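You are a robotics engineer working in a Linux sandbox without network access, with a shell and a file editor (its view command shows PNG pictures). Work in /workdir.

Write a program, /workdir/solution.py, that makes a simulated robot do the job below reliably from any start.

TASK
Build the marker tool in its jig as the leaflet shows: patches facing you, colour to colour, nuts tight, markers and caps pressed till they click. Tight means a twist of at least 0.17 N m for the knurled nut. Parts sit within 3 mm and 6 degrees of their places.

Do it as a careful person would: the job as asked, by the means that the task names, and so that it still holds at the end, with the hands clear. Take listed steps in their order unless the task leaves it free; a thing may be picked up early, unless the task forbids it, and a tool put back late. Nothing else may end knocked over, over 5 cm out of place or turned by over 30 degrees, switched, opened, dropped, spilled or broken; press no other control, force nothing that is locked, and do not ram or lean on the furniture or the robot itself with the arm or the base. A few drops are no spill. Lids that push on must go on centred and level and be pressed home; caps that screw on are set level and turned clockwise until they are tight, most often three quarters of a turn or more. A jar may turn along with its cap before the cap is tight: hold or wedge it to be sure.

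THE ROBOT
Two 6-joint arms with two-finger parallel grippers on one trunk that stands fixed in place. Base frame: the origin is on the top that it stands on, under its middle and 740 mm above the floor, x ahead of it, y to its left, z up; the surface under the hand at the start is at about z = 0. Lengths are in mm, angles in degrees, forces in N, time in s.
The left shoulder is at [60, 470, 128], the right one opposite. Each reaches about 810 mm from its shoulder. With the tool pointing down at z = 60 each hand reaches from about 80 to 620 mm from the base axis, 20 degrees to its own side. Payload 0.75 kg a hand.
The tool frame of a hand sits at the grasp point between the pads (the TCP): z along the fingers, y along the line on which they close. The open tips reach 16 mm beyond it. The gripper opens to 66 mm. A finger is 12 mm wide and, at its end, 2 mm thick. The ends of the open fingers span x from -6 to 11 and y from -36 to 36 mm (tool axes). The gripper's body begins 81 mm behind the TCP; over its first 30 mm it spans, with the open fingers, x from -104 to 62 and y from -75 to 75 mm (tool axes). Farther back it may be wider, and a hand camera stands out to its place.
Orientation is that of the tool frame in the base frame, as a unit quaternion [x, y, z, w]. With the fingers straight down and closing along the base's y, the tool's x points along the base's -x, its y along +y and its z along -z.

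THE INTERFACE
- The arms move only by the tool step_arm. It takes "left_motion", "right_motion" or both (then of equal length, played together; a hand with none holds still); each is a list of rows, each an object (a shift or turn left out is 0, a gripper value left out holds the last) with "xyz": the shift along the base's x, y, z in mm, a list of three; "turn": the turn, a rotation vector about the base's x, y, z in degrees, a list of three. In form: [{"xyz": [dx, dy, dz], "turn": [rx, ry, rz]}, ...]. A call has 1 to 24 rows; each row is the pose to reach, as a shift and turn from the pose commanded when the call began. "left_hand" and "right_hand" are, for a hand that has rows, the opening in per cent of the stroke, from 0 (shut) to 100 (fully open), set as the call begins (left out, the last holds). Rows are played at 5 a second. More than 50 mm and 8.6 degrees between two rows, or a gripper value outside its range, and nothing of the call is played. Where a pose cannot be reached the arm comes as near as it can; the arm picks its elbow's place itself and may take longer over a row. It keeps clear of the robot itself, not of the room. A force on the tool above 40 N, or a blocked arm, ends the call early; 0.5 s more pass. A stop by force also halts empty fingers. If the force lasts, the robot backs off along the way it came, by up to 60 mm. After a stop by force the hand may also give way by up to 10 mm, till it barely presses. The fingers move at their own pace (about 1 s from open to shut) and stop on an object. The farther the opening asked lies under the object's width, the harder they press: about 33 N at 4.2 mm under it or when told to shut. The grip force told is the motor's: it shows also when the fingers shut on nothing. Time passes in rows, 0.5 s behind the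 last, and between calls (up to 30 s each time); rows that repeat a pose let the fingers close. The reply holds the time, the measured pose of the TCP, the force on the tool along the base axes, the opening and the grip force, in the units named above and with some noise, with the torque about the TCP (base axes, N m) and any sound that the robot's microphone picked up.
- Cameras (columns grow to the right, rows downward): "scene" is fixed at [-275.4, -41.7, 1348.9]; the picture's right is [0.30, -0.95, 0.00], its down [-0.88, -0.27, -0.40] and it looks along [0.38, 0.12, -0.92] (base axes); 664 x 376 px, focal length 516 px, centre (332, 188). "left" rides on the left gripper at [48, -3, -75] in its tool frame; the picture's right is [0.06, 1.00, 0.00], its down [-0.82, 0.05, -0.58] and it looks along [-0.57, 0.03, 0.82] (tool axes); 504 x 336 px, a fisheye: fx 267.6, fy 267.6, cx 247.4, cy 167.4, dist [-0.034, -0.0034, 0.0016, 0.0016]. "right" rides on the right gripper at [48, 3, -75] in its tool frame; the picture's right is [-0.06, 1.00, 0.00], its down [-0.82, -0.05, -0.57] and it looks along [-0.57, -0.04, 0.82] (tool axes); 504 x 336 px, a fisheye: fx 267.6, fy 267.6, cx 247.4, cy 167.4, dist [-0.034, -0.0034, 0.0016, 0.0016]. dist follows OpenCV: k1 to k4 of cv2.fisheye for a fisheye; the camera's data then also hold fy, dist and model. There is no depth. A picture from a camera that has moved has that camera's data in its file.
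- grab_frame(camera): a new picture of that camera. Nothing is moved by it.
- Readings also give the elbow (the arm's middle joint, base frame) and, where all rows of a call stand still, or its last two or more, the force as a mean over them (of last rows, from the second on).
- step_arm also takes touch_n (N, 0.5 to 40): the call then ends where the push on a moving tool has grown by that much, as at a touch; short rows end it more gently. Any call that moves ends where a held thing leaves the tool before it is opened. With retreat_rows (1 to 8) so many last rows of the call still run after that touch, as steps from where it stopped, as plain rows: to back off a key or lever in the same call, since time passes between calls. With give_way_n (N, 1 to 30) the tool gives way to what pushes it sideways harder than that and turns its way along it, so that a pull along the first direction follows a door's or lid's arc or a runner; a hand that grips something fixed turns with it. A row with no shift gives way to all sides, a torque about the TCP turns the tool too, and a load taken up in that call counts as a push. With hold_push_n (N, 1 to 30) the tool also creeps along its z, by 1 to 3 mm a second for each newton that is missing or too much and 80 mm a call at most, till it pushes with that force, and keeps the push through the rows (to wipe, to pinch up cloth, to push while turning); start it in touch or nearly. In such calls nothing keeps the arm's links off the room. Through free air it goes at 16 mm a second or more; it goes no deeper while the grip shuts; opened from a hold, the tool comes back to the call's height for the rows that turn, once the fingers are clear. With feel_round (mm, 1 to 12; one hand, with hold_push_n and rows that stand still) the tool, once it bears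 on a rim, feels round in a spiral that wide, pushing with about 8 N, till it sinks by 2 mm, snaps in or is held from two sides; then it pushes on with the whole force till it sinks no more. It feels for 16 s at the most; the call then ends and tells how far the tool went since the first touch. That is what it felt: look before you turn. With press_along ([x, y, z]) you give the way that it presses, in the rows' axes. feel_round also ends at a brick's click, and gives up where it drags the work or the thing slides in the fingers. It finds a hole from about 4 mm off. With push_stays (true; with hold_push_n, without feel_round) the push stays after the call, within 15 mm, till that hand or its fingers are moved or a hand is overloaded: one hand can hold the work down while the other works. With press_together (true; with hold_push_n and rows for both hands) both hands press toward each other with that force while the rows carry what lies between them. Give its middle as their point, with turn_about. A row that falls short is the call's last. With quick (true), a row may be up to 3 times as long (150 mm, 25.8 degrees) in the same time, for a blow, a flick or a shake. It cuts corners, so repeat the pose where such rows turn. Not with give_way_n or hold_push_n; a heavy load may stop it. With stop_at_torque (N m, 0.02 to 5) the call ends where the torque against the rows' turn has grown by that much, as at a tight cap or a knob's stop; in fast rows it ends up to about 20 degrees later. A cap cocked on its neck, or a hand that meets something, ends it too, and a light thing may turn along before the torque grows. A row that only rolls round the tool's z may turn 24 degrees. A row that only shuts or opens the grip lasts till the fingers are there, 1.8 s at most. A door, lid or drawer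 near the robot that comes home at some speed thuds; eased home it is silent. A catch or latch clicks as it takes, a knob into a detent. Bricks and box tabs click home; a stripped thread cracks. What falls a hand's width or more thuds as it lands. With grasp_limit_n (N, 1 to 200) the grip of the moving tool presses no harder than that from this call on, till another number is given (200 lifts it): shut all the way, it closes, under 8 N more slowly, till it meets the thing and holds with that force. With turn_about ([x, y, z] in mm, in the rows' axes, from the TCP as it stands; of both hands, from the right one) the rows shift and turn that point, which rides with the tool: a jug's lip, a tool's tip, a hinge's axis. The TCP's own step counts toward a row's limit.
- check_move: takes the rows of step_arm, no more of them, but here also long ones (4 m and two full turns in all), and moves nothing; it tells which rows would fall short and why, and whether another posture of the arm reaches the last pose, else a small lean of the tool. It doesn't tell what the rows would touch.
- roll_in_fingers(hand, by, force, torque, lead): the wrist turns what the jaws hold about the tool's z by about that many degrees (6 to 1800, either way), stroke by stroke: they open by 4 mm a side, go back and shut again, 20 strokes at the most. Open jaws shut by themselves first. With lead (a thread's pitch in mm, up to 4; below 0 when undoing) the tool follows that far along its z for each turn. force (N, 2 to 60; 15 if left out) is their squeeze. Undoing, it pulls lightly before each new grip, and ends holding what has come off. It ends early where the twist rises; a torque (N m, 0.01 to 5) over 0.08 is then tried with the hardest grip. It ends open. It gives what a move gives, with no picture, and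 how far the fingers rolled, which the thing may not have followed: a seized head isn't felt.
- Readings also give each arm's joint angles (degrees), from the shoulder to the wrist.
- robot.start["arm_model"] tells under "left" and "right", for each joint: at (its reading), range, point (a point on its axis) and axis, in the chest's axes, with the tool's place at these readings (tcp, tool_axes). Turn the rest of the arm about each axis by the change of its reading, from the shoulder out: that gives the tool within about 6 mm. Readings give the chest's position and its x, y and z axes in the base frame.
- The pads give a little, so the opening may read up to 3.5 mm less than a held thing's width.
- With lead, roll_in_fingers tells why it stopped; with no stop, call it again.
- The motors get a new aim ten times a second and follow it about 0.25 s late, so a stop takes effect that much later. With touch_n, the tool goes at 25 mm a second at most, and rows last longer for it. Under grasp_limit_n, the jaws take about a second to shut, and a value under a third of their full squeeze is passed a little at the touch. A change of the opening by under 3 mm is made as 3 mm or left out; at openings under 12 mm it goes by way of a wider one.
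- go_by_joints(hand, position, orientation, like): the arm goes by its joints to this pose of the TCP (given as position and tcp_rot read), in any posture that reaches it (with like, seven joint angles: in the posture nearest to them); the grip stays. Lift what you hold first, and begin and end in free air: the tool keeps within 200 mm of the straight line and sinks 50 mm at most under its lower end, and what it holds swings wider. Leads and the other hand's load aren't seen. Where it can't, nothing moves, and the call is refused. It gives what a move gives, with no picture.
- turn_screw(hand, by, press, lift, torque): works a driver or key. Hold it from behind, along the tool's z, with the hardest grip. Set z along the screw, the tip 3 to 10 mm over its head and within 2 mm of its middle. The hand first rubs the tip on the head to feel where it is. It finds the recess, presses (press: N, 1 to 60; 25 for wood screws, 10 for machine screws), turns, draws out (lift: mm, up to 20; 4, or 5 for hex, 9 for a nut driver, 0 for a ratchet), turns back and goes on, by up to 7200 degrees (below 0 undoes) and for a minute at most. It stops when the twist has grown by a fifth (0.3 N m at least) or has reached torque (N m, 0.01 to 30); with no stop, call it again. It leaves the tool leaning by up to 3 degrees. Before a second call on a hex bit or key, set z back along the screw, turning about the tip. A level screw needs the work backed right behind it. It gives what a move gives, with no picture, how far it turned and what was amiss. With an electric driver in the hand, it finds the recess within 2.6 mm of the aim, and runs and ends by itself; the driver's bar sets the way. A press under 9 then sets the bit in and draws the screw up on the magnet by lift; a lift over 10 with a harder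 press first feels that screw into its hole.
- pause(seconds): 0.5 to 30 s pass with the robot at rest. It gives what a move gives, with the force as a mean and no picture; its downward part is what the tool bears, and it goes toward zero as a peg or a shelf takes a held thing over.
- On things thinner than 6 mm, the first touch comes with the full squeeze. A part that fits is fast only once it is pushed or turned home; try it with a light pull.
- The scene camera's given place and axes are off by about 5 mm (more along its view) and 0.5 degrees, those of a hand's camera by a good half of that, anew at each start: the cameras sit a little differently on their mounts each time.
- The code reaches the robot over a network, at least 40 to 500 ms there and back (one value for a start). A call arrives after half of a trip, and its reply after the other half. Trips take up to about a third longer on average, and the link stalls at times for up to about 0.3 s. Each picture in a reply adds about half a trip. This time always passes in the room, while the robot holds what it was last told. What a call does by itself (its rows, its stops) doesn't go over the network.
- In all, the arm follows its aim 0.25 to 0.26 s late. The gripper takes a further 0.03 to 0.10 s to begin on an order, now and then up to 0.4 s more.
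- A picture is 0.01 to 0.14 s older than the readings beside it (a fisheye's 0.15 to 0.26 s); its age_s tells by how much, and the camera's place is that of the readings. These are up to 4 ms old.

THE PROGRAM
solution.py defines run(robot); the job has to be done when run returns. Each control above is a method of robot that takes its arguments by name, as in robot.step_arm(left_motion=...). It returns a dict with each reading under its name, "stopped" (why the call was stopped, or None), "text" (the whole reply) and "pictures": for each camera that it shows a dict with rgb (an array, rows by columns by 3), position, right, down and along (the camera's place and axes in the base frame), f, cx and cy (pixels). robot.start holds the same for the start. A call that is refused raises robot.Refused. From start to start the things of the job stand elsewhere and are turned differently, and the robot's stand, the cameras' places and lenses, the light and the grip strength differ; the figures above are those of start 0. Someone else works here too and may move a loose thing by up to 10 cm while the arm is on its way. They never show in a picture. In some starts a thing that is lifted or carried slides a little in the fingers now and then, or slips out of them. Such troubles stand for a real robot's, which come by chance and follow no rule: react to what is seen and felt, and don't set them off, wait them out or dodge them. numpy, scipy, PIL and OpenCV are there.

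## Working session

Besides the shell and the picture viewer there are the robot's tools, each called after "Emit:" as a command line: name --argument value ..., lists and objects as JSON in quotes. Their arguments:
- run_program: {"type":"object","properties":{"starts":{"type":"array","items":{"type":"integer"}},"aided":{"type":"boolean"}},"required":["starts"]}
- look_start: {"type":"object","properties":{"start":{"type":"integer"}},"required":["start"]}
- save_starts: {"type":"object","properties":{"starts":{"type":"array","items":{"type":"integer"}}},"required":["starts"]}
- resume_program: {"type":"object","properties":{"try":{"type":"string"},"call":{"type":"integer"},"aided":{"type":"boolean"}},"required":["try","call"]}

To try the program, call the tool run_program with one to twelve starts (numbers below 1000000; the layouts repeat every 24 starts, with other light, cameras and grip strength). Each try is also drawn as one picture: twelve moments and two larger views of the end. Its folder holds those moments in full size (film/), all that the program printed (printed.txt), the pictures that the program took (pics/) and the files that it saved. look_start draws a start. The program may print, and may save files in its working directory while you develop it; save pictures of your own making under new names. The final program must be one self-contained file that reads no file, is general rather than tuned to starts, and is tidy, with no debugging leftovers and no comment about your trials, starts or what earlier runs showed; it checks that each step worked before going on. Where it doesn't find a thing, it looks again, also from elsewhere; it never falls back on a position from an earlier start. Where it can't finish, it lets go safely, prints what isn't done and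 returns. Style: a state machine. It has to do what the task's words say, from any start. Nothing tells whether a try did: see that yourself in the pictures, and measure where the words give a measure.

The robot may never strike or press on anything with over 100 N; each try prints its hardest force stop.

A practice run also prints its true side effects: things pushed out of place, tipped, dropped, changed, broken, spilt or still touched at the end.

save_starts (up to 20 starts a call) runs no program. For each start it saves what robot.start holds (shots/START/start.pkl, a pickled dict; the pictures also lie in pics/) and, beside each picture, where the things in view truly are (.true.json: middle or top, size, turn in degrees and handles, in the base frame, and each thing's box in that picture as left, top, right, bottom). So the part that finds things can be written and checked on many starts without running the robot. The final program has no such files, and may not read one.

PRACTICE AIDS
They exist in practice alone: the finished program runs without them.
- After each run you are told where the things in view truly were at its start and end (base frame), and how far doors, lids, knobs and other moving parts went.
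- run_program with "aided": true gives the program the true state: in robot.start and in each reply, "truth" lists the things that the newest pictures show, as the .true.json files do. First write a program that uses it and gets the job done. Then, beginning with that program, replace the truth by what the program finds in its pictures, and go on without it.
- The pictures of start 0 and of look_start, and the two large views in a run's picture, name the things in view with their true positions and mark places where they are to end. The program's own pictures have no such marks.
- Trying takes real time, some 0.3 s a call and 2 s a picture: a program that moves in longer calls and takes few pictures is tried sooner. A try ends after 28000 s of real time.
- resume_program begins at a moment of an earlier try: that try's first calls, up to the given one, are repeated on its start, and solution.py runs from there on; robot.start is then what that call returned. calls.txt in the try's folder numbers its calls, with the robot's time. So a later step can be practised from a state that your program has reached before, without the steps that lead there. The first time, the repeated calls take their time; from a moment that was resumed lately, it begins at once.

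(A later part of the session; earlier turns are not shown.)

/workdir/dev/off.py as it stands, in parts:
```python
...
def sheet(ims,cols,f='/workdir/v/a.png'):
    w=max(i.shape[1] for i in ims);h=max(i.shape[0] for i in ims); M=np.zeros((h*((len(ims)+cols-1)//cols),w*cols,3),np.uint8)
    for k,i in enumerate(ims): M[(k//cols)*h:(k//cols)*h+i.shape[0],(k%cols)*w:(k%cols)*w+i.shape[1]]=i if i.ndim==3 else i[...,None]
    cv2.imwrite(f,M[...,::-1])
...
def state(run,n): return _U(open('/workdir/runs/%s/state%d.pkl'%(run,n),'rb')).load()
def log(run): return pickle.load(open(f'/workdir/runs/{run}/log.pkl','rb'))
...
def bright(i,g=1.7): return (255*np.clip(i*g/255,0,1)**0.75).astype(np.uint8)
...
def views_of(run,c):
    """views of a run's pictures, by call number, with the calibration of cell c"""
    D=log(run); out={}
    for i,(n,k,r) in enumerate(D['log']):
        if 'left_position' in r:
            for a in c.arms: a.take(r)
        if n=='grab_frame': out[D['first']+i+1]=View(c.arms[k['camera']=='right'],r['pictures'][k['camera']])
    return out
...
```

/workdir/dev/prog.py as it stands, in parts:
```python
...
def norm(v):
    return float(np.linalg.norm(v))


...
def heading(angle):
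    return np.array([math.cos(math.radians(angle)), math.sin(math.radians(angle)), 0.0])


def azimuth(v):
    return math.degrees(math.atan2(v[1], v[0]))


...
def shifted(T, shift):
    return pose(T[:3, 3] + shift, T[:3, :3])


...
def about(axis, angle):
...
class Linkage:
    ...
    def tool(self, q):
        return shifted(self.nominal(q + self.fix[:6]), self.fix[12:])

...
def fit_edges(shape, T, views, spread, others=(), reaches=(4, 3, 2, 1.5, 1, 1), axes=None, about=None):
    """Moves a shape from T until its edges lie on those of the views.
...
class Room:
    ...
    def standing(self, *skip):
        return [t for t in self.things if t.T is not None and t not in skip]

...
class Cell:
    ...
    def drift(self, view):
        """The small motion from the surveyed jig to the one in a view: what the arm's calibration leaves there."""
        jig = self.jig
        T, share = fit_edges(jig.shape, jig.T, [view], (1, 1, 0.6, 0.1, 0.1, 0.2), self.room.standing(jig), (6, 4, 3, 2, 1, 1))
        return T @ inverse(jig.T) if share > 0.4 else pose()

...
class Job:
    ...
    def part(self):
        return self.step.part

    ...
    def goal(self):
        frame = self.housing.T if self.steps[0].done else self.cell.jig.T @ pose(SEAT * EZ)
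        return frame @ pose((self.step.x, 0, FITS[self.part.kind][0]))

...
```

```bash
cd /workdir; awk '/teal plunger left/{f=1} f' runs/058_start143/printed.txt | head -120 | cut -c1-170; grep -E "^(\[|trouble|  found|[a-z].*cost)" runs/058_start143/printed.txt | head -40 | cut -c1-150
```

```text
teal plunger left  cost 4.7 lean 0 38 38
  pick teal plunger [-1.16  0.71 -0.41  0.35 -0.27  0.04] 0.71
  pick teal plunger [-0.04  0.15  0.16  0.01 -0.21 -0.05] 0.69
  grip 16.7 [-0.5  -0.08 -0.32  0.11  0.32 -0.14]
  hold [-0.09  0.85  0.52  0.38  0.1  -0.  ] 0.61 16.7
  hold [0.2  0.97 0.48 0.24 0.61 0.01] 0.58 16.7
  anchor [-0.51  0.26  0.39] 0.74
  anchor goal [1.23 0.79 0.4 ] 4.04
  hold [ 0.23  0.94 -0.06  0.19  0.51  0.  ] 0.59 16.7
  anchor [-1.01  0.24  0.43] 0.7
  anchor goal [1.2  0.61 0.77] 4.34
  aligned [-0.2   0.36 -0.24] [ 0.53  0.26 -0.03]
  enter 26.5 [ 0.2   0.16 27.49  1.08  0.51  0.02] [-0.9  3.2  1.7]
  sink 21.5 [ 0.37  0.41 22.29  0.01 -0.01  0.04] [ 4.7 -9.1  1. ]
  sink 0 [ 0.66  0.31 -0.52  0.05 -0.21  0.22] [ 1.  -0.4  3.7]
  check [ 0.26  0.39 -0.72 -0.15 -0.05 -0.  ] 0.59
[201 t=321] teal plunger
purple plunger left  cost 9.5 lean 22 38 38
  pick purple plunger [-0.57 -1.87 -0.78  0.32 -0.02  0.02] 0.82
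  pick purple plunger [-0.03  0.01 -0.22  0.    0.01  0.  ] 0.83
  grip 16.6 [-0.21 -0.18  0.16  0.11 -0.28 -0.05]
  hold [ 1.31  1.03 -0.4   0.07  0.4  -0.02] 0.67 16.6
  hold [ 1.36  0.99 -0.06  0.22  0.64 -0.08] 0.65 16.6
  anchor [-0.4   0.02  0.18] 0.76
  anchor goal [ 1.05  0.68 -0.02] 4.55
  hold [ 1.48  1.06 -0.09  0.11  0.77 -0.04] 0.62 16.6
  anchor [-0.51 -0.15  0.07] 0.65
  anchor goal [1.17 0.53 0.  ] 4.55
  aligned [0.27 0.01 0.16] [0.5  0.2  0.41]
  enter 26.5 [ 0.09 -0.37 26.78  1.33  0.73  0.21] [-1.5  1.4  2.8]
  sink 21.5 [ 0.19  0.15 22.1  -0.02  0.11 -0.12] [ 5.5 -6.9  1.3]
  sink 0 [ 0.19  0.23  0.33 -0.   -0.42 -0.4 ] [ 0.3 -1.2  4.4]
  check [-0.23 -0.11 -1.8  -0.01 -0.05 -0.  ] 0.67
[226 t=360] purple plunger
orange plunger left  cost 4.5 lean 0 38 38
  pick orange plunger [ 0.95  1.2  -0.27 -0.29 -0.12 -0.1 ] 0.85
  pick orange plunger [ 0.2  -0.01 -0.61 -0.06  0.18 -0.03] 0.89
  grip 16.6 [-0.01 -0.29 -0.26  0.21  0.21 -0.19]
  hold [-0.36  1.11  0.2  -0.04 -0.01  0.  ] 0.68 16.6
  hold [ 0.14  1.15 -0.32 -0.06  0.48  0.  ] 0.66 16.6
  anchor [-0.43 -0.27  0.2 ] 0.63
  anchor goal [0.92 0.97 0.57] 4.65
  hold [ 0.14  1.17 -0.32 -0.05  0.44  0.  ] 0.66 16.6
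  anchor [ 0.02 -0.46 -0.08] 0.61
  anchor goal [1.08 0.29 0.36] 4.65
  aligned [ 0.03 -0.25  0.12] [ 0.43  0.14 -0.12]
  enter 26.5 [ 0.12 -0.25 30.38  0.86  0.39 -0.15] [-1.8  3.3  1.7]
trouble: the orange plunger does not go in
  hold [ 0.17  1.17 -0.33 -0.06  0.49  0.  ] 0.67 16.6
  anchor [-0.14 -0.32  0.11] 0.63
  anchor goal [0.7  0.68 0.52] 4.27
  hold [ 0.13  1.19 -0.28 -0.1   0.44  0.  ] 0.65 16.6
  anchor [-0.41 -0.5   0.24] 0.6
  anchor goal [0.94 0.77 0.74] 4.63
  aligned [-0.08  0.16  0.18] [0.51 0.17 0.21]
  enter 26.5 [-0.05  0.51 25.9   1.68  0.81  0.17] [-2.   4.3  0.2]
  sink 21.5 [ 0.15  0.38 21.25  0.04  0.05  0.19] [ 5.1 -8.7  1.6]
  sink 0 [ 0.06  0.51 -0.13  0.33  0.09  0.05] [ 0.9 -0.4  4. ]
  check [-0.5   0.82 -0.91 -0.27 -0.23  0.  ] 0.65
[258 t=401] orange plunger
plate left  cost 4.4 lean 0 54 54
  pick plate [2.3  0.69 0.01 0.05 0.73 0.07] 0.99
  pick plate [ 0.06  0.01 -0.12 -0.08 -0.27  0.  ] 0.98
  grip 32.9 [-0.28  0.34 -0.17  0.18  0.06  0.15]
  hold [-0.15  1.06  0.69  0.66 -0.24 -0.18] 0.79 32.9
  hold [-0.1   1.09  0.69  0.72 -0.2  -0.13] 0.68 32.9
  anchor [ 0.  0. -0.] 0.0
  anchor goal [ 1.09  0.13 -0.11] 3.83
  hold [-0.27  1.05  0.91  0.58 -0.32 -0.18] 0.66 32.9
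  anchor [ 0.  0. -0.] 0.0
  anchor goal [ 1.15  0.48 -0.23] 3.94
  aligned [0.15 0.2  0.22] [0.66 0.23 0.04]
  enter 11 [ 0.08  0.09 10.63  1.68  0.77  0.1 ] [-2.4  3.7  0.7]
  sink 6 [-0.28  0.1   6.16 -0.03  0.26 -0.05] [  4.4 -10.1  -0.1]
  sink 0 [-0.15 -0.02  0.91 -0.13  0.03 -0.1 ] [ 0.3 -1.4  7.7]
  check [-0.98  0.42 -0.47 -0.19 -0.42 -0.21] 0.68
[282 t=430] plate
nut right aside cost 3.6 lean 0 43.2 43.2
  pick nut [-1.18  0.74 -0.18 -0.38 -0.11 -0.  ] 0.77
  pick nut [ 0.06  0.02 -0.28 -0.43 -0.25  0.02] 0.85
  grip 22.8 [ 0.34  0.31  0.04 -0.04  0.21 -0.12]
  hold [-0.21  0.13 -0.43  0.41  0.07 -0.  ] 0.66 22.8
  hold [-0.2   0.2  -0.33  0.14  0.22 -0.  ] 0.66 22.8
  sink -0.3 [ 0.08  0.18  0.74  0.13 -0.17  0.02] [ 0.   3.3 12.6]
[300 t=459] nut
nut left  cost 4.1 lean 0 43.2 43.2
  pick nut [ 2.    1.07  0.04 -0.23 -0.09 -0.03] 0.77
  pick nut [ 0.15 -0.02  0.02 -0.31 -0.1  -0.05] 0.79
  grip 21.2 [-0.09 -0.61 -0.05 -0.09 -0.2  -0.11]
  hold [-0.36  1.04 -0.61  0.4   0.67  0.01] 0.64 21.2
  hold [-0.36  0.82 -0.4   0.82  1.13  0.02] 0.56 21.2
  anchor [-4.32 -0.54  0.23] 0.47
  anchor goal [0.84 4.73 1.  ] 4.0
  hold [-0.26  1.04 -0.34  0.36  1.37  0.01] 0.58 21.2
  anchor [-4.63 -0.65  0.54] 0.49
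  anchor goal [1.01 4.93 1.28] 4.0
  aligned [0.3  0.07 0.19] [ 0.95 -0.17  0.01]
  enter 4 [ 0.5   0.25  8.42  1.1  -0.23 -0.08] [-4.4  7.   8.5]
  nudge 4.43 [ 0.57 -5.39  8.46] [-4.31  6.73 -3.69]
  nudge 6.99 [ 1.37 -8.02  9.13] [-4.16  6.7  -1.94]
trouble: the nut does not go onto its stud
  hold [-0.29  0.86 -0.42  0.63  1.27  0.02] 0.55 21.2
  anchor [-4.47 -0.31 -0.16] 0.44
  anchor goal [1.11 4.88 0.78] 4.22
  hold [-0.23  1.01 -0.4   0.39  1.36  0.01] 0.6 21.2
  anchor [-4.84 -0.48  0.66] 0.48
  anchor goal [1.24 5.07 1.68] 4.22
  aligned [ 0.13  0.04 -0.36] [0.33 0.03 0.01]
  enter 4 [ 1.05  0.23  7.79  0.56 -0.12 -0.09] [-5.7  8.2  8. ]
  nudge 4.93 [ 2.11 -6.73  8.34] [-4.28  6.73 -3.43]
  nudge 8.41 [  1.82 -10.3    7.99] [-3.88  5.96 -1.48]
trouble: the nut does not go onto its stud
  hold [-0.29  0.86 -0.31  0.6   1.33  0.02] 0.53 21.2
  anchor [-4.44 -0.37  0.  ] 0.46
  anchor goal [1.08 5.77 0.92] 3.85
  hold [-0.26  1.01 -0.56  0.4   1.13  0.01] 0.54 21.2
  anchor [-4.58 -0.38  0.52] 0.51
  anchor goal [1.62 6.01 1.38] 4.6
  aligned [0.2  0.36 0.41] [ 0.33 -0.05  0.25]
  enter 4 [ 0.08  0.43  8.34  0.47 -0.11  0.24] [-6.1  7.1  9.5]
['teal marker', 'purple marker', 'orange marker']
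[45 t=64] housing
housing left  cost 4.3 lean 0 54 54
[82 t=148] housing
spring left  cost 5.0 lean 12 40.4 40.4
[108 t=191] spring
spring left  cost 5.1 lean 0 40.4 40.4
[143 t=240] spring
spring left  cost 5.0 lean 0 40.4 40.4
[174 t=285] spring
teal plunger left  cost 4.7 lean 0 38 38
[201 t=321] teal plunger
purple plunger left  cost 9.5 lean 22 38 38
[226 t=360] purple plunger
orange plunger left  cost 4.5 lean 0 38 38
trouble: the orange plunger does not go in
[258 t=401] orange plunger
plate left  cost 4.4 lean 0 54 54
[282 t=430] plate
nut right aside cost 3.6 lean 0 43.2 43.2
[300 t=459] nut
nut left  cost 4.1 lean 0 43.2 43.2
trouble: the nut does not go onto its stud
trouble: the nut does not go onto its stud
trouble: the nut does not go onto its stud
trouble: the nut does not go onto its stud
trouble: the nut does not go onto its stud
trouble: the nut does not go onto its stud
trouble: the nut does not go onto its stud
trouble: the left arm was stopped: stopped in row 2 (left hand): the force on the tool passed its limit at 40 N (the readings are from after the stop)
trouble: the nut is not in its place
[464 t=739] nut
  found nut [168.3  471.38  11.29]
[514 t=854] nut
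trouble: the nut is not where it was
[514 t=854] nut
trouble: the nut was not found
[563 t=983] nut
trouble: the left arm was stopped: out of reach
[569 t=1011] nut
```

View /workdir/runs/058_start140/film.png

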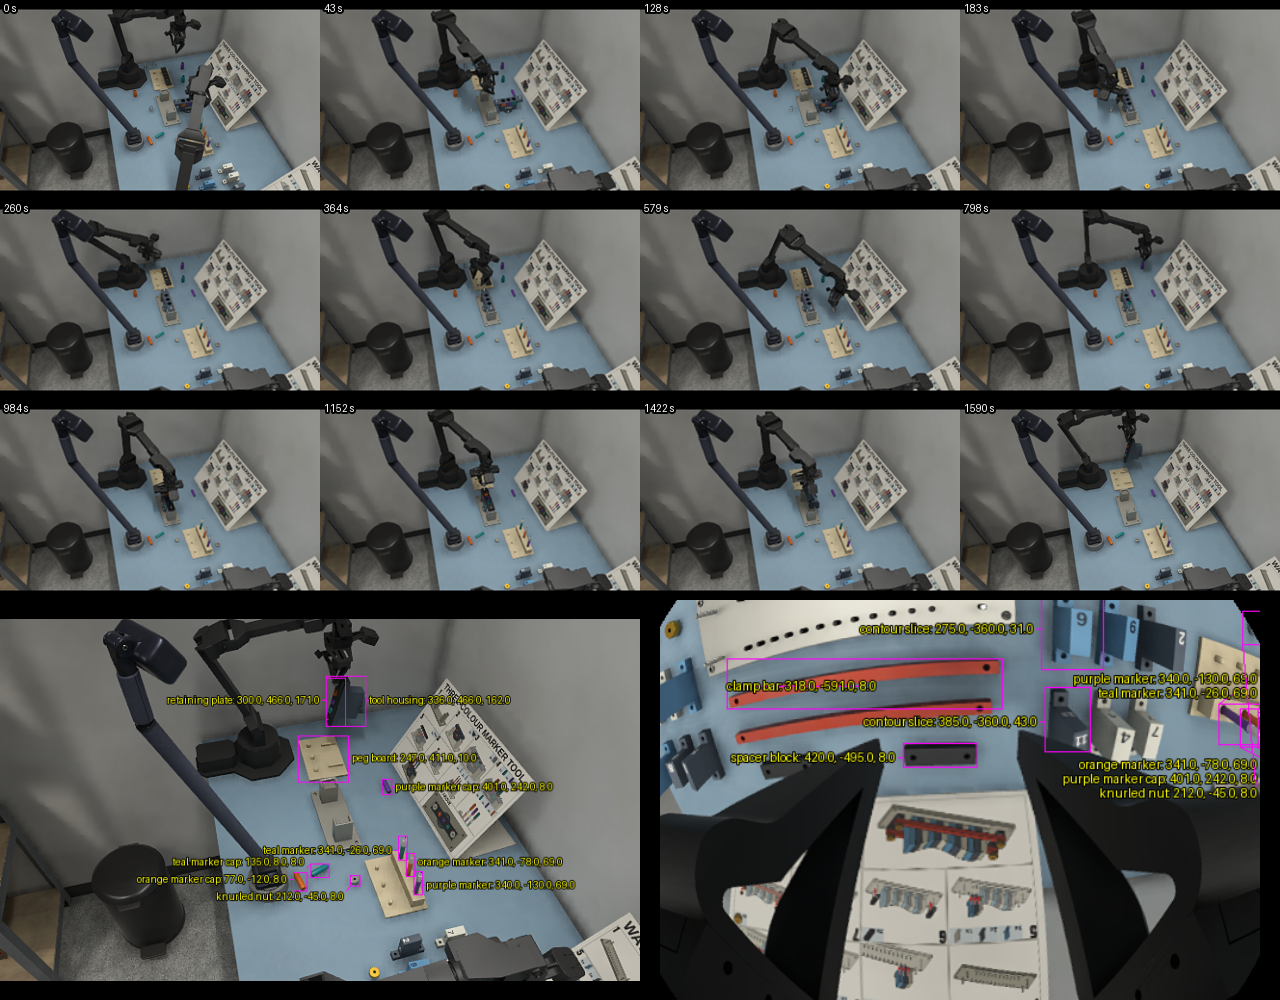

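```bash
cd /workdir/dev; cat > t29.py <<'E'
from off import *
import re,io,contextlib
run='058_start140'
job=state(run,535); c=job.cell; V=views_of(run,c); D=log(run)
ks=[k for k in sorted(V) if k>535][:16]; print(ks)
H=job.housing; ims=[]
for k in ks[3:15]:
    v=V[k]; T=c.drift(v)@H.T
    A=bright(v.rgb[::-1,::-1].copy()); 
    ims.append(cv2.resize(A[:336,40:464],None,fx=1,fy=1)); cv2.putText(ims[-1],str(k),(5,20),0,0.6,(255,255,0),2)
sheet(ims,4)
E
python3 t29.py
```

```text
[538, 540, 545, 548, 550, 561, 563, 581, 586, 604, 609, 622, 624, 648, 651, 672]
```

View /workdir/v/a.png

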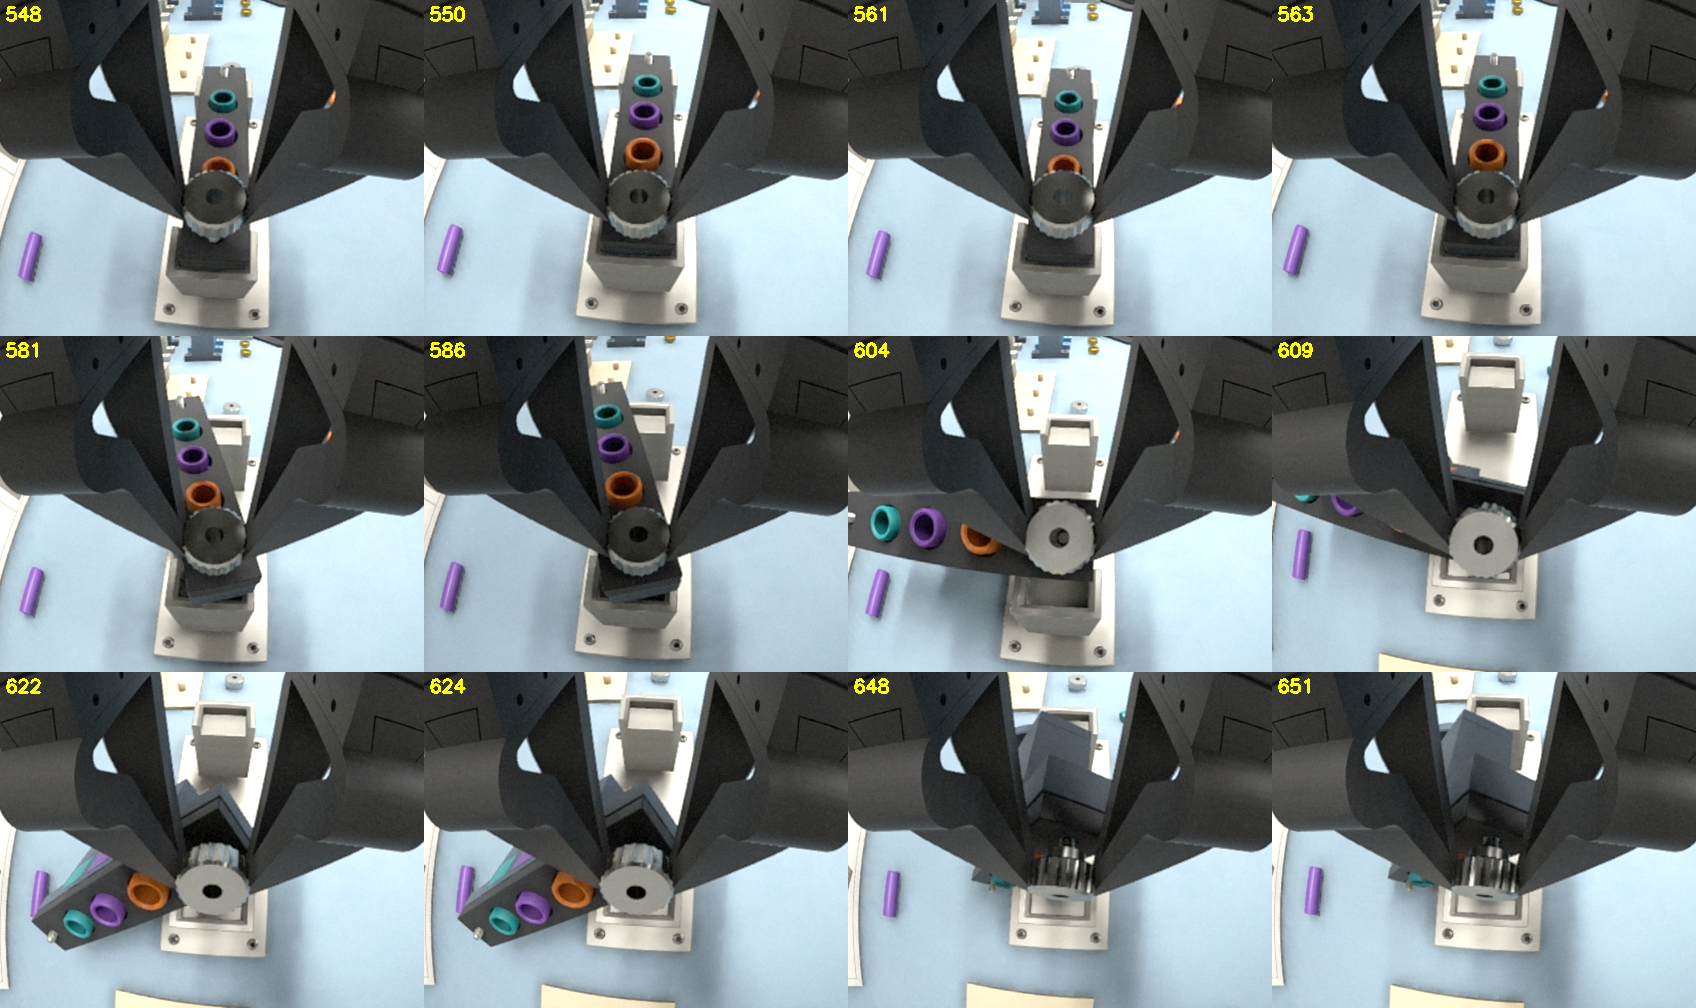

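```bash
cd /workdir; grep -h "nudge" runs/04[5-9]*/printed.txt runs/05[0-7]*/printed.txt | cut -c1-90 | head -40; cd dev; cat > t29.py <<'E'
from off import *
import re,io,contextlib
prog.Job2=Job
for run in ('053_start105','054_start137','054_start125','055_start116','058_start140','058_start143'):
    marks=[(int(m[1]),m[2]) for m in re.finditer(r'\[(\d+) t=\d+\] (.*)',open(f'/workdir/runs/{run}/printed.txt').read())]
    V=views_of(run,state(run,marks[0][0]).cell); D=log(run); G=D['log']
    for (a,_),(b,name) in zip(marks,marks[1:]+[(len(G),'nut')]):
        job=state(run,a); c=job.cell; st=[s for s in job.steps if str(s.part)==name and not s.done]
        if not st or 'cap' in name or name in('housing','plate'): continue
        job.step=st[0]; m=job.anchor; part=job.part
        ks=[k for k in sorted(V) if a<k<=b and G[k-1][2]['_arms'][0]['load']==name and norm((V[k].tool@G[k-1][2]['_arms'][0]['hold'])[:2,3]-job.goal[:2,3])<8]
        for k1,k2 in list(zip(ks[::2],ks[1::2]))[:1]:
            part.T=V[k2].tool@G[k2-1][2]['_arms'][0]['hold']; o=c.room.standing(m); E=c.drift(V[k2])@m.T; ax=about(2,azimuth(m.middle-V[k2].eye)); out=[]
            for sh in [(0,0)]+[1.5*heading(a)[:2] for a in range(0,360,60)]:
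                T,s=fit_edges(m.shape,shifted(E,ax[:,:2]@sh),[V[k1],V[k2]],(.7,.7,.5,.1,.1,.2),o,axes=ax); d=(T[:3,3]-E[:3,3])@ax; out.append('%4.1f %4.1f (%.2f)'%(d[0],d[1],s))
            print(run[:3],name[:10].ljust(10),'dr %4.1f %4.1f |'%tuple(((E[:3,3]-m.T[:3,3])@ax)[:2]),' '.join(out))
E
timeout 550 python3 t29.py
```

```text
  nudge 1.33 6.17 [ 2.57 -2.55  6.09] [-3.47 13.94  0.47]
  nudge 0.68 6.88 [-0.26 -0.31  9.43] [  4.84 -17.47  -0.41]
  nudge 2.67 10.3 [-1.54 -4.93 10.75] [-6.09  6.98 -3.23]
  nudge 0.51 [-0.51 -0.29  5.97] [-4.94  6.4  -1.32]
  nudge 1.24 [ 0.13 -0.93  5.88] [-9.28 14.59  0.03]
  nudge 0.24 [-0.09 -0.84  6.12] [-6.89 12.13  0.13]
  nudge 0.45 [-0.16 -0.85  6.11] [-8.44 17.96  6.61]
  nudge 0.3 [ 0.03 -0.9   6.5 ] [-7.79 12.47 -1.14]
  nudge 0.43 [ 0.21 -0.86  6.14] [-9.8  19.05  1.74]
  nudge 0.92 [-0.43 -0.52  5.89] [-7.18 11.72 -1.99]
  nudge 1.15 [-0.27 -0.61  5.71] [-11.8   18.81   2.48]
  nudge 0.43 [-0.23 -0.93  7.1 ] [-7.25 13.33 -1.4 ]
  nudge 0.53 [ 0.09 -0.88  6.59] [-10.72  19.17   3.39]
  nudge 0.63 [-0.24 -1.39  8.48] [-4.67 10.47 -1.05]
  nudge 0.75 [ 0.14 -1.44  8.3 ] [-5.76 14.67  1.69]
  nudge 4.55 [-0.66 -7.73 10.29] [-5.83  5.69 -3.13]
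  nudge 7.49 [  0.47 -10.78   9.88] [-5.15  5.63 -1.43]
  nudge 0.32 [ 0.57 -0.89  6.34] [-5.93 15.95  1.44]
  nudge 1.21 [-0.97  0.69  6.83] [  4.64 -16.01   0.63]
  nudge 0.78 [-0.74 -1.58  6.63] [-3.89 12.73 -1.63]
  nudge 1.59 [-0.63  0.53  7.55] [  4.84 -14.69  -0.94]
  nudge 2.39 [-0.85  1.15  9.49] [  5.97 -19.43   0.43]
  nudge 1.56 [-0.51 -1.93  7.07] [-6.6  11.24 -3.11]
  nudge 1.64 [-0.33 -1.82  7.02] [-9.93 17.66  0.7 ]
  nudge 4.89 [0.02 4.25 9.16] [  6.56 -11.16   2.11]
  nudge 8.19 [-1.12  7.61  9.05] [  6.37 -11.16   0.7 ]
  nudge 5.18 [2.97 4.5  8.95] [  6.6  -11.18   1.51]
  nudge 7.59 [1.36 7.01 9.44] [  7.12 -10.68  -0.97]
  nudge 1.6 [-2.05  1.61  6.99] [  7.05 -15.39   1.57]
  nudge 2.21 [-2.73  1.94  9.34] [  9.37 -21.66   0.4 ]
  nudge 0.39 [1.51 0.22 5.44] [-5.48 14.61 -0.81]
  nudge 1.48 [-0.54  1.63  7.27] [  4.8  -17.49   0.55]
053 spring     dr  0.1  0.2 |  0.1 -0.5 (0.69)  0.4 -0.5 (0.69)  0.1 -0.4 (0.68) -0.0 -0.4 (0.68) -0.0 -0.5 (0.69)  0.0 -0.5 (0.69)  0.2 -0.6 (0.69)
053 spring     dr -0.3  0.1 |  0.2 -0.4 (0.67)  0.2 -0.4 (0.67)  0.2 -0.4 (0.67)  0.2 -0.4 (0.67)  0.2 -0.4 (0.67)  0.2 -0.5 (0.67)  0.2 -0.5 (0.67)
053 spring     dr -0.5 -0.1 |  0.4 -0.6 (0.70)  0.4 -0.6 (0.70)  0.4 -0.5 (0.70)  0.4 -0.5 (0.70)  0.4 -0.6 (0.70)  0.4 -0.6 (0.70)  0.4 -0.6 (0.70)
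053 spring     dr  0.7 -0.0 | -0.4 -0.1 (0.66) -0.4 -0.1 (0.66) -0.4 -0.0 (0.66) -0.4 -0.0 (0.66) -0.4 -0.0 (0.66) -0.4 -0.1 (0.65) -0.4 -0.1 (0.64)
053 spring     dr  0.6 -0.1 | -0.2 -0.0 (0.62) -0.2 -0.1 (0.61) -0.2 -0.0 (0.63) -0.3  0.0 (0.63) -0.3 -0.0 (0.63) -0.2 -0.1 (0.61) -0.2 -0.1 (0.61)
053 teal plung dr  0.5  0.4 | -0.1 -0.2 (0.72) -0.1 -0.2 (0.72) -0.1 -0.2 (0.71) -0.2 -0.1 (0.69) -0.2 -0.2 (0.68) -0.2 -0.2 (0.72) -0.1 -0.2 (0.72)
053 purple plu dr -0.2 -0.3 | -0.9  0.3 (0.75) -0.8  0.3 (0.75) -0.8  0.3 (0.75) -0.9  0.3 (0.75) -0.9  0.3 (0.74) -0.9  0.2 (0.70) -0.8  0.2 (0.72)
053 orange plu dr -0.4 -0.2 | -0.3  0.4 (0.65)  0.1  0.4 (0.65) -0.4  0.5 (0.64) -0.8  0.5 (0.64) -0.9  0.5 (0.64) -0.7  0.3 (0.62) -0.4  0.3 (0.63)
053 nut        dr -0.2 -0.5 | -0.9 -0.7 (0.41)  0.1 -0.8 (0.42) -0.2  0.9 (0.43) -3.1  1.4 (0.34) -4.7 -0.2 (0.56) -2.5 -2.1 (0.50) -0.3 -2.3 (0.61)
053 nut        dr  0.2  0.1 |  0.0  0.0 (0.00)  1.5 -0.0 (0.00)  0.7  1.3 (0.00) -0.7  1.3 (0.00) -1.5  0.0 (0.00) -0.7 -1.3 (0.00)  0.7 -1.3 (0.00)
053 teal marke dr -0.7 -0.2 | -0.5 -0.3 (0.69)  2.1 -0.3 (0.50)  1.3  1.7 (0.40) -0.6 -0.2 (0.68) -0.7 -0.3 (0.69) -0.6 -0.4 (0.69)  2.0 -0.5 (0.49)
053 purple mar dr -0.0 -0.7 | -1.2  0.2 (0.35)  0.5 -0.5 (0.20)  0.2  1.3 (0.12) -1.6  0.4 (0.36) -1.9  0.1 (0.34) -1.0 -0.5 (0.22)  0.6 -1.3 (0.22)
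053 orange mar dr -0.5  0.0 |  0.7 -1.0 (0.69)  1.1 -1.0 (0.69)  1.5  1.3 (0.46)  0.1  1.5 (0.36)  0.4 -1.0 (0.67)  0.6 -1.0 (0.68)  0.9 -1.0 (0.70)
054 spring     dr  0.1  0.3 |  0.2 -0.2 (0.65)  0.3 -0.3 (0.64)  0.2 -0.2 (0.64)  0.1 -0.2 (0.65)  0.0 -0.2 (0.64)  0.1 -0.3 (0.65)  0.2 -0.3 (0.65)
054 spring     dr  1.0 -0.6 |  0.2  0.3 (0.59)  0.3  0.3 (0.59)  0.3  0.3 (0.59)  0.2  0.3 (0.59)  0.2  0.2 (0.59)  0.2  0.2 (0.59)  0.3  0.2 (0.59)
054 spring     dr  0.6  0.4 | -1.1 -0.5 (0.66) -1.0 -0.5 (0.64) -1.1 -0.5 (0.66) -1.1 -0.5 (0.66) -1.1 -0.5 (0.66) -1.1 -0.5 (0.66) -1.1 -0.5 (0.66)
054 spring     dr  0.6  0.4 | -1.0 -0.5 (0.67) -1.0 -0.5 (0.66) -1.0 -0.5 (0.67) -1.1 -0.5 (0.67) -1.1 -0.5 (0.67) -1.1 -0.5 (0.67) -1.0 -0.5 (0.67)
054 teal plung dr  0.3  0.4 | -0.7 -0.5 (0.66) -0.6 -0.5 (0.66) -0.7 -0.4 (0.66) -0.7 -0.4 (0.66) -0.8 -0.4 (0.66) -0.7 -0.5 (0.66) -0.7 -0.5 (0.66)
054 purple plu dr  0.0  0.0 |  0.4 -0.2 (0.73)  0.5 -0.2 (0.73)  0.4 -0.1 (0.73)  0.4 -0.1 (0.73)  0.4 -0.2 (0.73)  0.4 -0.2 (0.73)  0.5 -0.2 (0.73)
054 orange plu dr  0.3 -0.0 |  0.3 -0.2 (0.65)  0.3 -0.2 (0.65)  0.3 -0.2 (0.65)  0.2 -0.2 (0.65)  0.2 -0.2 (0.65)  0.2 -0.2 (0.65)  0.3 -0.2 (0.65)
054 nut        dr  0.2  0.0 | -0.7 -0.9 (0.43)  0.3  0.1 (0.39) -0.3  0.5 (0.45) -2.2  1.0 (0.35) -4.3  0.3 (0.51) -2.4 -2.2 (0.43)  0.0 -1.3 (0.38)
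054 nut        dr -0.3 -0.6 |  0.0  0.0 (0.00)  1.5  0.0 (0.00)  0.7  1.3 (0.00) -0.7  1.3 (0.00) -1.5 -0.0 (0.00) -0.7 -1.3 (0.00)  0.7 -1.3 (0.00)
054 teal marke dr  0.4  0.1 |  0.3 -0.8 (0.60)  2.4 -0.6 (0.42)  1.5  1.4 (0.39)  0.0  1.3 (0.30) -0.0 -0.7 (0.59)  0.1 -0.8 (0.60)  0.4 -0.8 (0.59)
054 purple mar dr  0.6  0.3 | -0.1 -0.5 (0.60)  1.1 -0.4 (0.42)  1.3  1.8 (0.36)  0.1  1.2 (0.23) -0.4 -0.5 (0.60) -0.3 -0.5 (0.59)  0.2 -0.5 (0.60)
054 orange mar dr  0.5  0.2 | -0.2 -1.2 (0.66)  2.2  0.2 (0.34)  1.4  1.2 (0.42)  0.1  1.4 (0.37) -0.4 -1.2 (0.66) -0.3 -1.2 (0.67) -0.1 -1.2 (0.67)
054 spring     dr  0.3  0.3 |  0.2  0.2 (0.65)  0.6  0.2 (0.65)  0.4  0.2 (0.65)  0.1  0.3 (0.64)  0.1  0.2 (0.64)  0.2  0.2 (0.65)  0.4  0.1 (0.65)
054 spring     dr  0.5 -0.0 | -0.1  0.3 (0.69) -0.0  0.3 (0.69) -0.0  0.4 (0.69) -0.1  0.4 (0.69) -0.1  0.3 (0.69) -0.1  0.2 (0.67) -0.0  0.2 (0.67)
054 spring     dr  0.8  0.1 |  0.2  0.3 (0.64)  0.2  0.3 (0.64)  0.2  0.3 (0.64)  0.1  0.3 (0.64)  0.1  0.3 (0.64)  0.1  0.3 (0.64)  0.2  0.3 (0.64)
054 teal plung dr  0.7 -0.2 | -0.4  0.6 (0.73) -0.3  0.6 (0.73) -0.3  0.6 (0.73) -0.4  0.6 (0.73) -0.4  0.6 (0.73) -0.4  0.6 (0.73) -0.3  0.6 (0.73)
054 purple plu dr  0.6 -0.0 | -1.1  0.6 (0.76) -1.1  0.6 (0.76) -1.1  0.6 (0.76) -1.1  0.6 (0.76) -1.1  0.6 (0.76) -1.1  0.4 (0.75) -1.1  0.4 (0.75)
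054 orange plu dr  0.3  0.1 | -0.3  0.5 (0.65)  0.0  0.5 (0.66) -0.2  0.6 (0.65) -0.6  0.6 (0.64) -0.7  0.6 (0.64) -0.5  0.4 (0.62) -0.3  0.4 (0.62)
054 nut        dr  0.7  0.3 | -1.0 -0.6 (0.40)  0.8 -0.7 (0.30) -0.4  1.1 (0.42) -3.1  1.6 (0.36) -3.2 -0.3 (0.30) -1.4 -0.8 (0.37)  0.3 -0.9 (0.28)
054 nut        dr -0.6 -0.1 |  0.0  0.0 (0.00)  1.5 -0.0 (0.00)  0.7  1.3 (0.00) -0.7  1.3 (0.00) -1.5  0.0 (0.00) -0.7 -1.3 (0.00)  0.7 -1.3 (0.00)
054 teal marke dr  1.5  0.1 | -0.5  0.1 (0.67)  2.2  0.2 (0.52)  1.1  2.0 (0.47) -1.1  1.3 (0.36) -0.7  0.1 (0.67) -0.6  0.1 (0.68) -0.3  0.0 (0.65)
054 purple mar dr  1.3  1.1 | -0.8 -0.5 (0.45) -0.1 -0.5 (0.43)  0.5  1.9 (0.20) -1.8  0.5 (0.27) -1.5 -0.5 (0.45) -1.1 -0.6 (0.45) -0.4 -0.7 (0.39)
054 orange mar dr  1.1  1.0 |  0.0 -0.5 (0.81)  0.2 -0.5 (0.80)  1.4  1.8 (0.43)  0.1  2.0 (0.35) -0.1 -0.5 (0.80) -0.1 -0.6 (0.80)  0.1 -0.6 (0.81)
055 spring     dr  0.6  0.0 |  0.1 -0.0 (0.69)  0.3 -0.1 (0.69)  0.2 -0.0 (0.68) -0.2 -0.0 (0.68) -0.3 -0.0 (0.69) -0.2 -0.0 (0.69)  0.2 -0.1 (0.69)
055 spring     dr  0.8 -0.5 | -0.7  0.7 (0.71) -0.6  0.8 (0.70) -0.6  0.9 (0.71) -0.7  0.8 (0.71) -0.8  0.7 (0.71) -0.8  0.6 (0.71) -0.7  0.6 (0.70)
055 spring     dr  0.9 -0.5 | -0.8  0.7 (0.70)  0.4  0.4 (0.45) -0.8  0.6 (0.72) -0.8  0.6 (0.70) -0.9  0.7 (0.70) -0.9  0.6 (0.70) -0.7  0.5 (0.61)
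055 teal plung dr  0.8 -0.3 | -0.5  0.6 (0.72) -0.5  0.6 (0.72) -0.5  0.7 (0.72) -0.5  0.7 (0.72) -0.6  0.6 (0.72) -0.5  0.6 (0.72) -0.5  0.6 (0.72)
055 purple plu dr  0.1 -0.2 |  0.1  0.3 (0.73)  0.1  0.4 (0.73)  0.1  0.6 (0.74) -0.0  0.5 (0.75) -0.0  0.3 (0.74) -0.0  0.3 (0.74)  0.1  0.3 (0.74)
055 orange plu dr  0.4 -0.2 | -0.1  0.4 (0.72)  0.0  0.4 (0.72) -0.1  0.5 (0.72) -0.2  0.4 (0.73) -0.2  0.4 (0.74) -0.1  0.4 (0.72) -0.0  0.4 (0.72)
055 nut        dr  0.8  0.1 | -0.3 -0.6 (0.45)  0.7 -0.6 (0.44)  0.2  1.1 (0.57) -0.8  1.1 (0.57) -1.5  0.0 (0.47) -0.7 -0.9 (0.44)  0.3 -0.9 (0.42)
055 nut        dr -0.8  0.1 |  0.0  0.0 (0.00)  1.5 -0.0 (0.00)  0.8  1.3 (0.00) -0.8  1.3 (0.00) -1.5  0.0 (0.00) -0.8 -1.3 (0.00)  0.8 -1.3 (0.00)
055 teal marke dr  0.9 -0.0 |  0.3  0.6 (0.35)  2.0  1.0 (0.50)  1.8  1.3 (0.54) -0.8  1.2 (0.73) -0.9  1.2 (0.73)  0.5 -1.0 (0.45)  1.2 -0.6 (0.48)
055 purple mar dr  0.6  0.3 | -1.3 -0.2 (0.66)  1.5 -0.4 (0.34)  0.3  1.8 (0.42) -0.4  1.9 (0.44) -1.8 -0.1 (0.66) -1.5 -0.2 (0.66) -0.4 -0.3 (0.52)
055 orange mar dr  0.8  0.4 | -0.2  0.2 (0.71)  2.2  0.1 (0.50)  0.1  0.2 (0.69) -0.4  0.2 (0.71) -0.5  0.2 (0.71) -0.3  0.2 (0.71)  2.0 -0.1 (0.45)
058 spring     dr  0.4 -0.0 | -0.0  0.4 (0.65)  0.2  0.4 (0.65)  0.1  0.4 (0.65) -0.1  0.4 (0.65) -0.2  0.4 (0.66) -0.1  0.4 (0.66)  0.1  0.4 (0.66)
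058 spring     dr  0.2  0.1 | -0.4  0.5 (0.70) -0.4  0.5 (0.70) -0.4  0.5 (0.70) -0.4  0.5 (0.70) -0.4  0.5 (0.70) -0.4  0.4 (0.70) -0.4  0.4 (0.70)
058 spring     dr  0.6  0.0 | -1.1  0.4 (0.71) -1.1  0.4 (0.71) -1.1  0.4 (0.71) -1.2  0.4 (0.71) -1.2  0.4 (0.70) -1.1  0.5 (0.69) -1.1  0.4 (0.69)
058 spring     dr  0.7  0.3 | -1.3  0.5 (0.70) -1.2  0.4 (0.69) -1.3  0.4 (0.71) -1.3  0.5 (0.71) -1.3  0.5 (0.70) -1.3  0.5 (0.70) -1.3  0.4 (0.70)
058 spring     dr  0.6  0.0 | -1.2  0.6 (0.68) -1.1  0.5 (0.67) -1.1  0.5 (0.70) -1.2  0.6 (0.71) -1.2  0.6 (0.68) -1.2  0.6 (0.68) -1.1  0.5 (0.68)
058 teal plung dr  0.5  0.1 | -1.1  0.6 (0.73) -1.1  0.6 (0.73) -1.1  0.6 (0.73) -1.1  0.6 (0.73) -1.1  0.6 (0.73) -1.1  0.6 (0.73) -1.1  0.6 (0.73)
058 purple plu dr  0.0  0.3 | -0.4  0.3 (0.74) -0.4  0.3 (0.74) -0.5  0.4 (0.77) -0.5  0.5 (0.77) -0.5  0.3 (0.75) -0.4  0.2 (0.75) -0.4  0.2 (0.75)
058 orange plu dr  0.3  0.7 |  0.6  0.4 (0.69)  0.7  0.4 (0.69)  0.6  0.4 (0.69)  0.5  0.4 (0.69)  0.5  0.4 (0.69)  0.5  0.4 (0.69)  0.7  0.4 (0.69)
058 nut        dr  0.1  0.6 | -0.2 -0.2 (0.35)  0.9 -0.3 (0.32) -1.0  2.1 (0.50) -2.2  0.6 (0.30) -4.7 -0.9 (0.60) -2.3 -1.3 (0.28)  0.5 -0.8 (0.31)
058 spring     dr  0.5  0.7 | -0.2  0.4 (0.63) -0.1  0.4 (0.62) -0.1  0.5 (0.63) -0.3  0.5 (0.62) -0.4  0.4 (0.61) -0.3  0.4 (0.60) -0.1  0.4 (0.62)
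058 spring     dr -0.2  0.9 |  0.1 -0.1 (0.65)  0.2 -0.1 (0.65)  0.1 -0.1 (0.65)  0.1 -0.1 (0.65)  0.1 -0.1 (0.65)  0.1 -0.2 (0.64)  0.1 -0.2 (0.64)
058 spring     dr  0.8  0.8 | -0.9  0.1 (0.66) -0.9  0.1 (0.66) -0.9  0.1 (0.66) -1.0  0.1 (0.66) -1.0  0.1 (0.66) -0.9  0.1 (0.65) -0.9  0.1 (0.65)
058 teal plung dr  0.7  0.9 | -1.0  0.2 (0.69) -1.0  0.2 (0.69) -1.0  0.3 (0.69) -1.0  0.2 (0.69) -1.1  0.2 (0.69) -1.0  0.2 (0.69) -1.0  0.2 (0.69)
058 purple plu dr  0.1  1.1 | -0.5 -0.2 (0.66) -0.4 -0.2 (0.65) -0.5 -0.1 (0.65) -0.6 -0.1 (0.65) -0.6 -0.2 (0.66) -0.6 -0.2 (0.66) -0.5 -0.2 (0.66)
058 orange plu dr -0.2  1.3 |  0.0 -0.5 (0.61)  0.2 -0.5 (0.62) -0.1 -0.4 (0.60) -0.6 -0.4 (0.60) -0.7 -0.4 (0.60) -0.5 -0.5 (0.59)  0.1 -0.5 (0.61)
058 nut        dr -0.1  1.4 | -1.0 -0.4 (0.27)  0.4 -0.6 (0.37) -1.0  1.3 (0.34) -2.0  1.2 (0.35) -4.6 -0.6 (0.49) -2.0 -1.8 (0.27) -0.1 -1.2 (0.37)
```

```bash
cd /workdir; for r in 049_start132 053_start105 054_start137 054_start125 055_start116; do echo $r; awk '/^nut left/{f=1} /^teal marker/{f=0} f' runs/$r/printed.txt | grep -E "^(nut|  anchor|  enter|  nut|trouble)" | awk '/^  nut/{n++; if(n>3) next} !/^  nut/{n=0} {print}' | cut -c1-110; done
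```

```text
049_start132
nut left  cost 4.2 lean 0 43.2 43.2
  anchor [0.25 0.14 0.32] [-0.03  0.55 -0.18] 0.31 4.14
  anchor [ 0.27 -0.04  0.4 ] [-0.07  0.09  0.25] 0.35 4.14
  nut [   1.89   -2.85    8.3     1.79   -0.41 -118.49] 0.67 [-4.13  3.   20.18]
  nut [ 0.53 -1.95  6.08  1.82 -0.42 -0.01] 0.59 [-0.44  1.75 21.03]
  nut [-0.24 -0.58  2.47 -0.06 -0.02 -0.  ] 0.41 [ 0.14  0.4  24.62]
nut right aside cost 3.6 lean 0 43.2 43.2
nut left  cost 4.1 lean 0 43.2 43.2
  anchor [ 0.4  -0.26 -0.24] [ 0.51 -0.32 -0.28] 0.0 3.74
  anchor [ 0.49 -0.22 -0.27] [ 0.58 -0.26 -0.3 ] 0.0 3.95
  nut [   0.34   -2.14    7.55    0.27   -1.56 -133.19] 0.6 [-1.95  3.34 21.42]
  nut [ 0.58 -2.25  7.31 -0.51 -0.57 -0.  ] 0.63 [-0.37  2.38 22.54]
  nut [ 1.05 -2.08  6.47 -0.01 -0.7   0.  ] 0.58 [-0.49  2.2  21.35]
053_start105
nut left  cost 9.0 lean 0 43.2 43.2
  anchor [-0.5   0.28  0.16] [-1.38  0.74 -0.36] 0.34 3.84
  anchor [-0.57  0.22  0.04] [-1.38  1.02 -0.46] 0.34 3.84
  enter 4 [ 0.43  0.03  6.92  1.32 -0.35 -0.3 ] [-4.1  6.7  9.5]
  nut [   1.71   -0.91    7.06    1.18   -0.36 -125.86] 0.71 [-4.62  1.33 21.41]
  nut [ 1.69 -0.1   5.77  0.96 -0.22 -0.01] 0.67 [-2.21 -0.31 22.56]
  nut [ 1.25 -0.32  4.92  0.6  -0.31 -0.  ] 0.69 [-1.56 -0.17 23.7 ]
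nut left aside cost 5.3 lean 20 43.2 43.2
nut left  cost 4.0 lean 0 43.2 43.2
  anchor [-0.51  0.13  0.01] [-0.95  0.12  0.  ] 0.0 3.77
  anchor [-0.13  0.21 -0.17] [-0.56  0.19 -0.18] 0.0 3.77
  enter 4 [-0.24 -1.05  7.95  0.17 -0.29  0.03] [-2.6  4.   6.5]
  nut [   1.28   -0.28    6.78    0.45   -2.13 -132.63] 0.65 [-4.45  2.11 21.73]
  nut [ 1.51 -0.48  7.01 -0.52 -1.43 -0.  ] 0.62 [-2.56  2.1  19.68]
  nut [ 0.75 -0.53  5.82 -1.08 -0.87  0.  ] 0.66 [-1.13  0.83 22.72]
054_start137
nut left  cost 5.8 lean 0 43.2 43.2
  anchor [ 0.59  0.51 -0.32] 0.41
  anchor goal [ 0.58  0.   -0.35] 4.72
  anchor [-0.2   1.1  -0.56] 0.46
  anchor goal [-0.39  0.91 -0.4 ] 5.02
  enter 4 [ 0.05  0.34  6.78  1.29  0.78 -0.05] [-8.1  6.8  4.8]
  nut [  -0.03   -0.98    7.63    1.5     0.37 -104.92] 0.66 [-1.94  1.31 21.06]
  nut [-0.26 -0.82  6.83 -0.12 -1.23 -0.  ] 0.66 [ 0.26  1.04 21.98]
  nut [ 0.06 -0.38  5.8   0.76 -1.2  -0.01] 0.63 [ 0.05 -0.09 23.29]
nut left  cost 4.2 lean 0 43.2 43.2
  anchor [0. 0. 0.] 0.0
  anchor goal [ 0.29 -0.06 -0.13] 4.77
  anchor [0. 0. 0.] 0.0
  anchor goal [ 0.28 -0.29 -0.31] 4.77
  enter 4 [ 0.46 -0.9   8.97  0.1   0.2  -0.22] [-4.9  6.7  6.3]
trouble: the nut does not go onto its stud
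  anchor [0. 0. 0.] 0.0
  anchor goal [ 0.08 -0.21 -0.25] 4.51
  anchor [0. 0. 0.] 0.0
  anchor goal [ 0.11 -0.17 -0.06] 4.51
  enter 4 [ 0.1  -0.48  8.8  -0.61  0.05  0.09] [-5.4  6.3  5.2]
trouble: the nut does not go onto its stud
  anchor [0. 0. 0.] 0.0
  anchor goal [ 0.16 -0.72 -0.12] 4.35
  anchor [0. 0. 0.] 0.0
  anchor goal [ 0.02 -0.77 -0.01] 4.58
  enter 4 [ 0.    0.23  7.06  0.52  0.99 -0.21] [-4.7  8.   3.3]
  nut [  -1.04    0.51    6.68   -0.19   -1.32 -118.73] 0.6 [-3.73  2.36 26.86]
  nut [ 0.49 -0.17  7.65 -0.54 -1.39  0.  ] 0.58 [-0.76  0.61 20.09]
  nut [ 0.53 -0.21  6.94 -0.5  -1.34  0.  ] 0.6 [-1.1   0.95 20.92]
054_start125
nut left  cost 5.6 lean 0 43.2 43.2
  anchor [-0.54  0.67 -0.42] 0.31
  anchor goal [-0.32  0.25 -0.  ] 3.91
  anchor [-0.55  0.83 -0.61] 0.4
  anchor goal [-0.01  0.07  0.32] 3.91
  enter 4 [-0.01  0.07  6.59  0.87  0.76  0.11] [-0.8  2.7  4.1]
  nut [   0.19   -0.46    7.96    1.18   -0.8  -119.17] 0.66 [-3.78  1.89 19.92]
  nut [ 0.11 -0.02  7.2  -0.87 -1.13  0.  ] 0.73 [ 0.02 -0.03 20.56]
  nut [ 0.27  0.32  6.54 -1.13 -0.85  0.  ] 0.7 [-0.25 -0.75 21.41]
nut right aside cost 5.1 lean 10 43.2 43.2
nut left  cost 4.0 lean 0 43.2 43.2
  anchor [0. 0. 0.] 0.0
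  anchor goal [ 0.1  -0.66  0.12] 3.3
  anchor [ 0.  0. -0.] 0.0
  anchor goal [ 0.36 -0.63  0.55] 3.3
  enter 4 [ 0.89 -1.46  8.04  0.25 -0.02 -0.04] [-2.   5.4  3.6]
  nut [   0.3     0.06    7.72    0.11   -1.89 -132.65] 0.68 [-2.24  2.42 22.  ]
  nut [ 0.71  0.34  7.77 -0.7  -0.93  0.  ] 0.62 [ 0.09 -0.14 20.45]
  nut [ 0.39  0.7   7.03 -0.88 -1.27  0.  ] 0.65 [-0.3  -0.01 22.1 ]
055_start116
nut left  cost 4.2 lean 0 43.2 43.2
  anchor [-0.27 -0.18 -0.18] 0.35
  anchor goal [ 0.41 -0.52  0.98] 5.05
  anchor [-0.24 -0.61 -0.19] 0.44
  anchor goal [-0.14 -0.63  1.14] 5.05
  enter 4 [ 0.38  0.59  6.4   0.8  -0.08 -0.01] [1.  2.  4.4]
  nut [   1.29    0.17    7.59    0.45   -0.86 -126.24] 0.71 [-1.97  2.63 20.01]
  nut [ 1.13  0.51  6.18  0.05 -0.2   0.  ] 0.72 [ 0.33  1.12 22.89]
  nut [ 0.38  0.41  5.63 -0.18 -0.27 -0.  ] 0.7 [ 0.4   0.31 23.66]
nut right aside cost 4.8 lean 10 43.2 43.2
nut left  cost 4.1 lean 0 43.2 43.2
  anchor [0. 0. 0.] 0.0
  anchor goal [-0.06 -0.39  1.07] 4.58
  anchor [0. 0. 0.] 0.0
  anchor goal [ 0.21 -0.66  1.43] 4.58
  enter 4 [ 0.16  0.    5.45  0.49  0.28 -0.09] [-3.4  7.   0.2]
  nut [   0.65    0.14    7.54    0.42   -1.07 -139.14] 0.68 [-1.66  3.91 19.22]
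  nut [ 0.63  0.39  7.21 -0.55 -1.17 -0.  ] 0.64 [-0.1   0.71 20.92]
  nut [ 0.89  0.56  6.12 -0.44 -0.85  0.  ] 0.67 [ 0.73  0.35 23.58]
```

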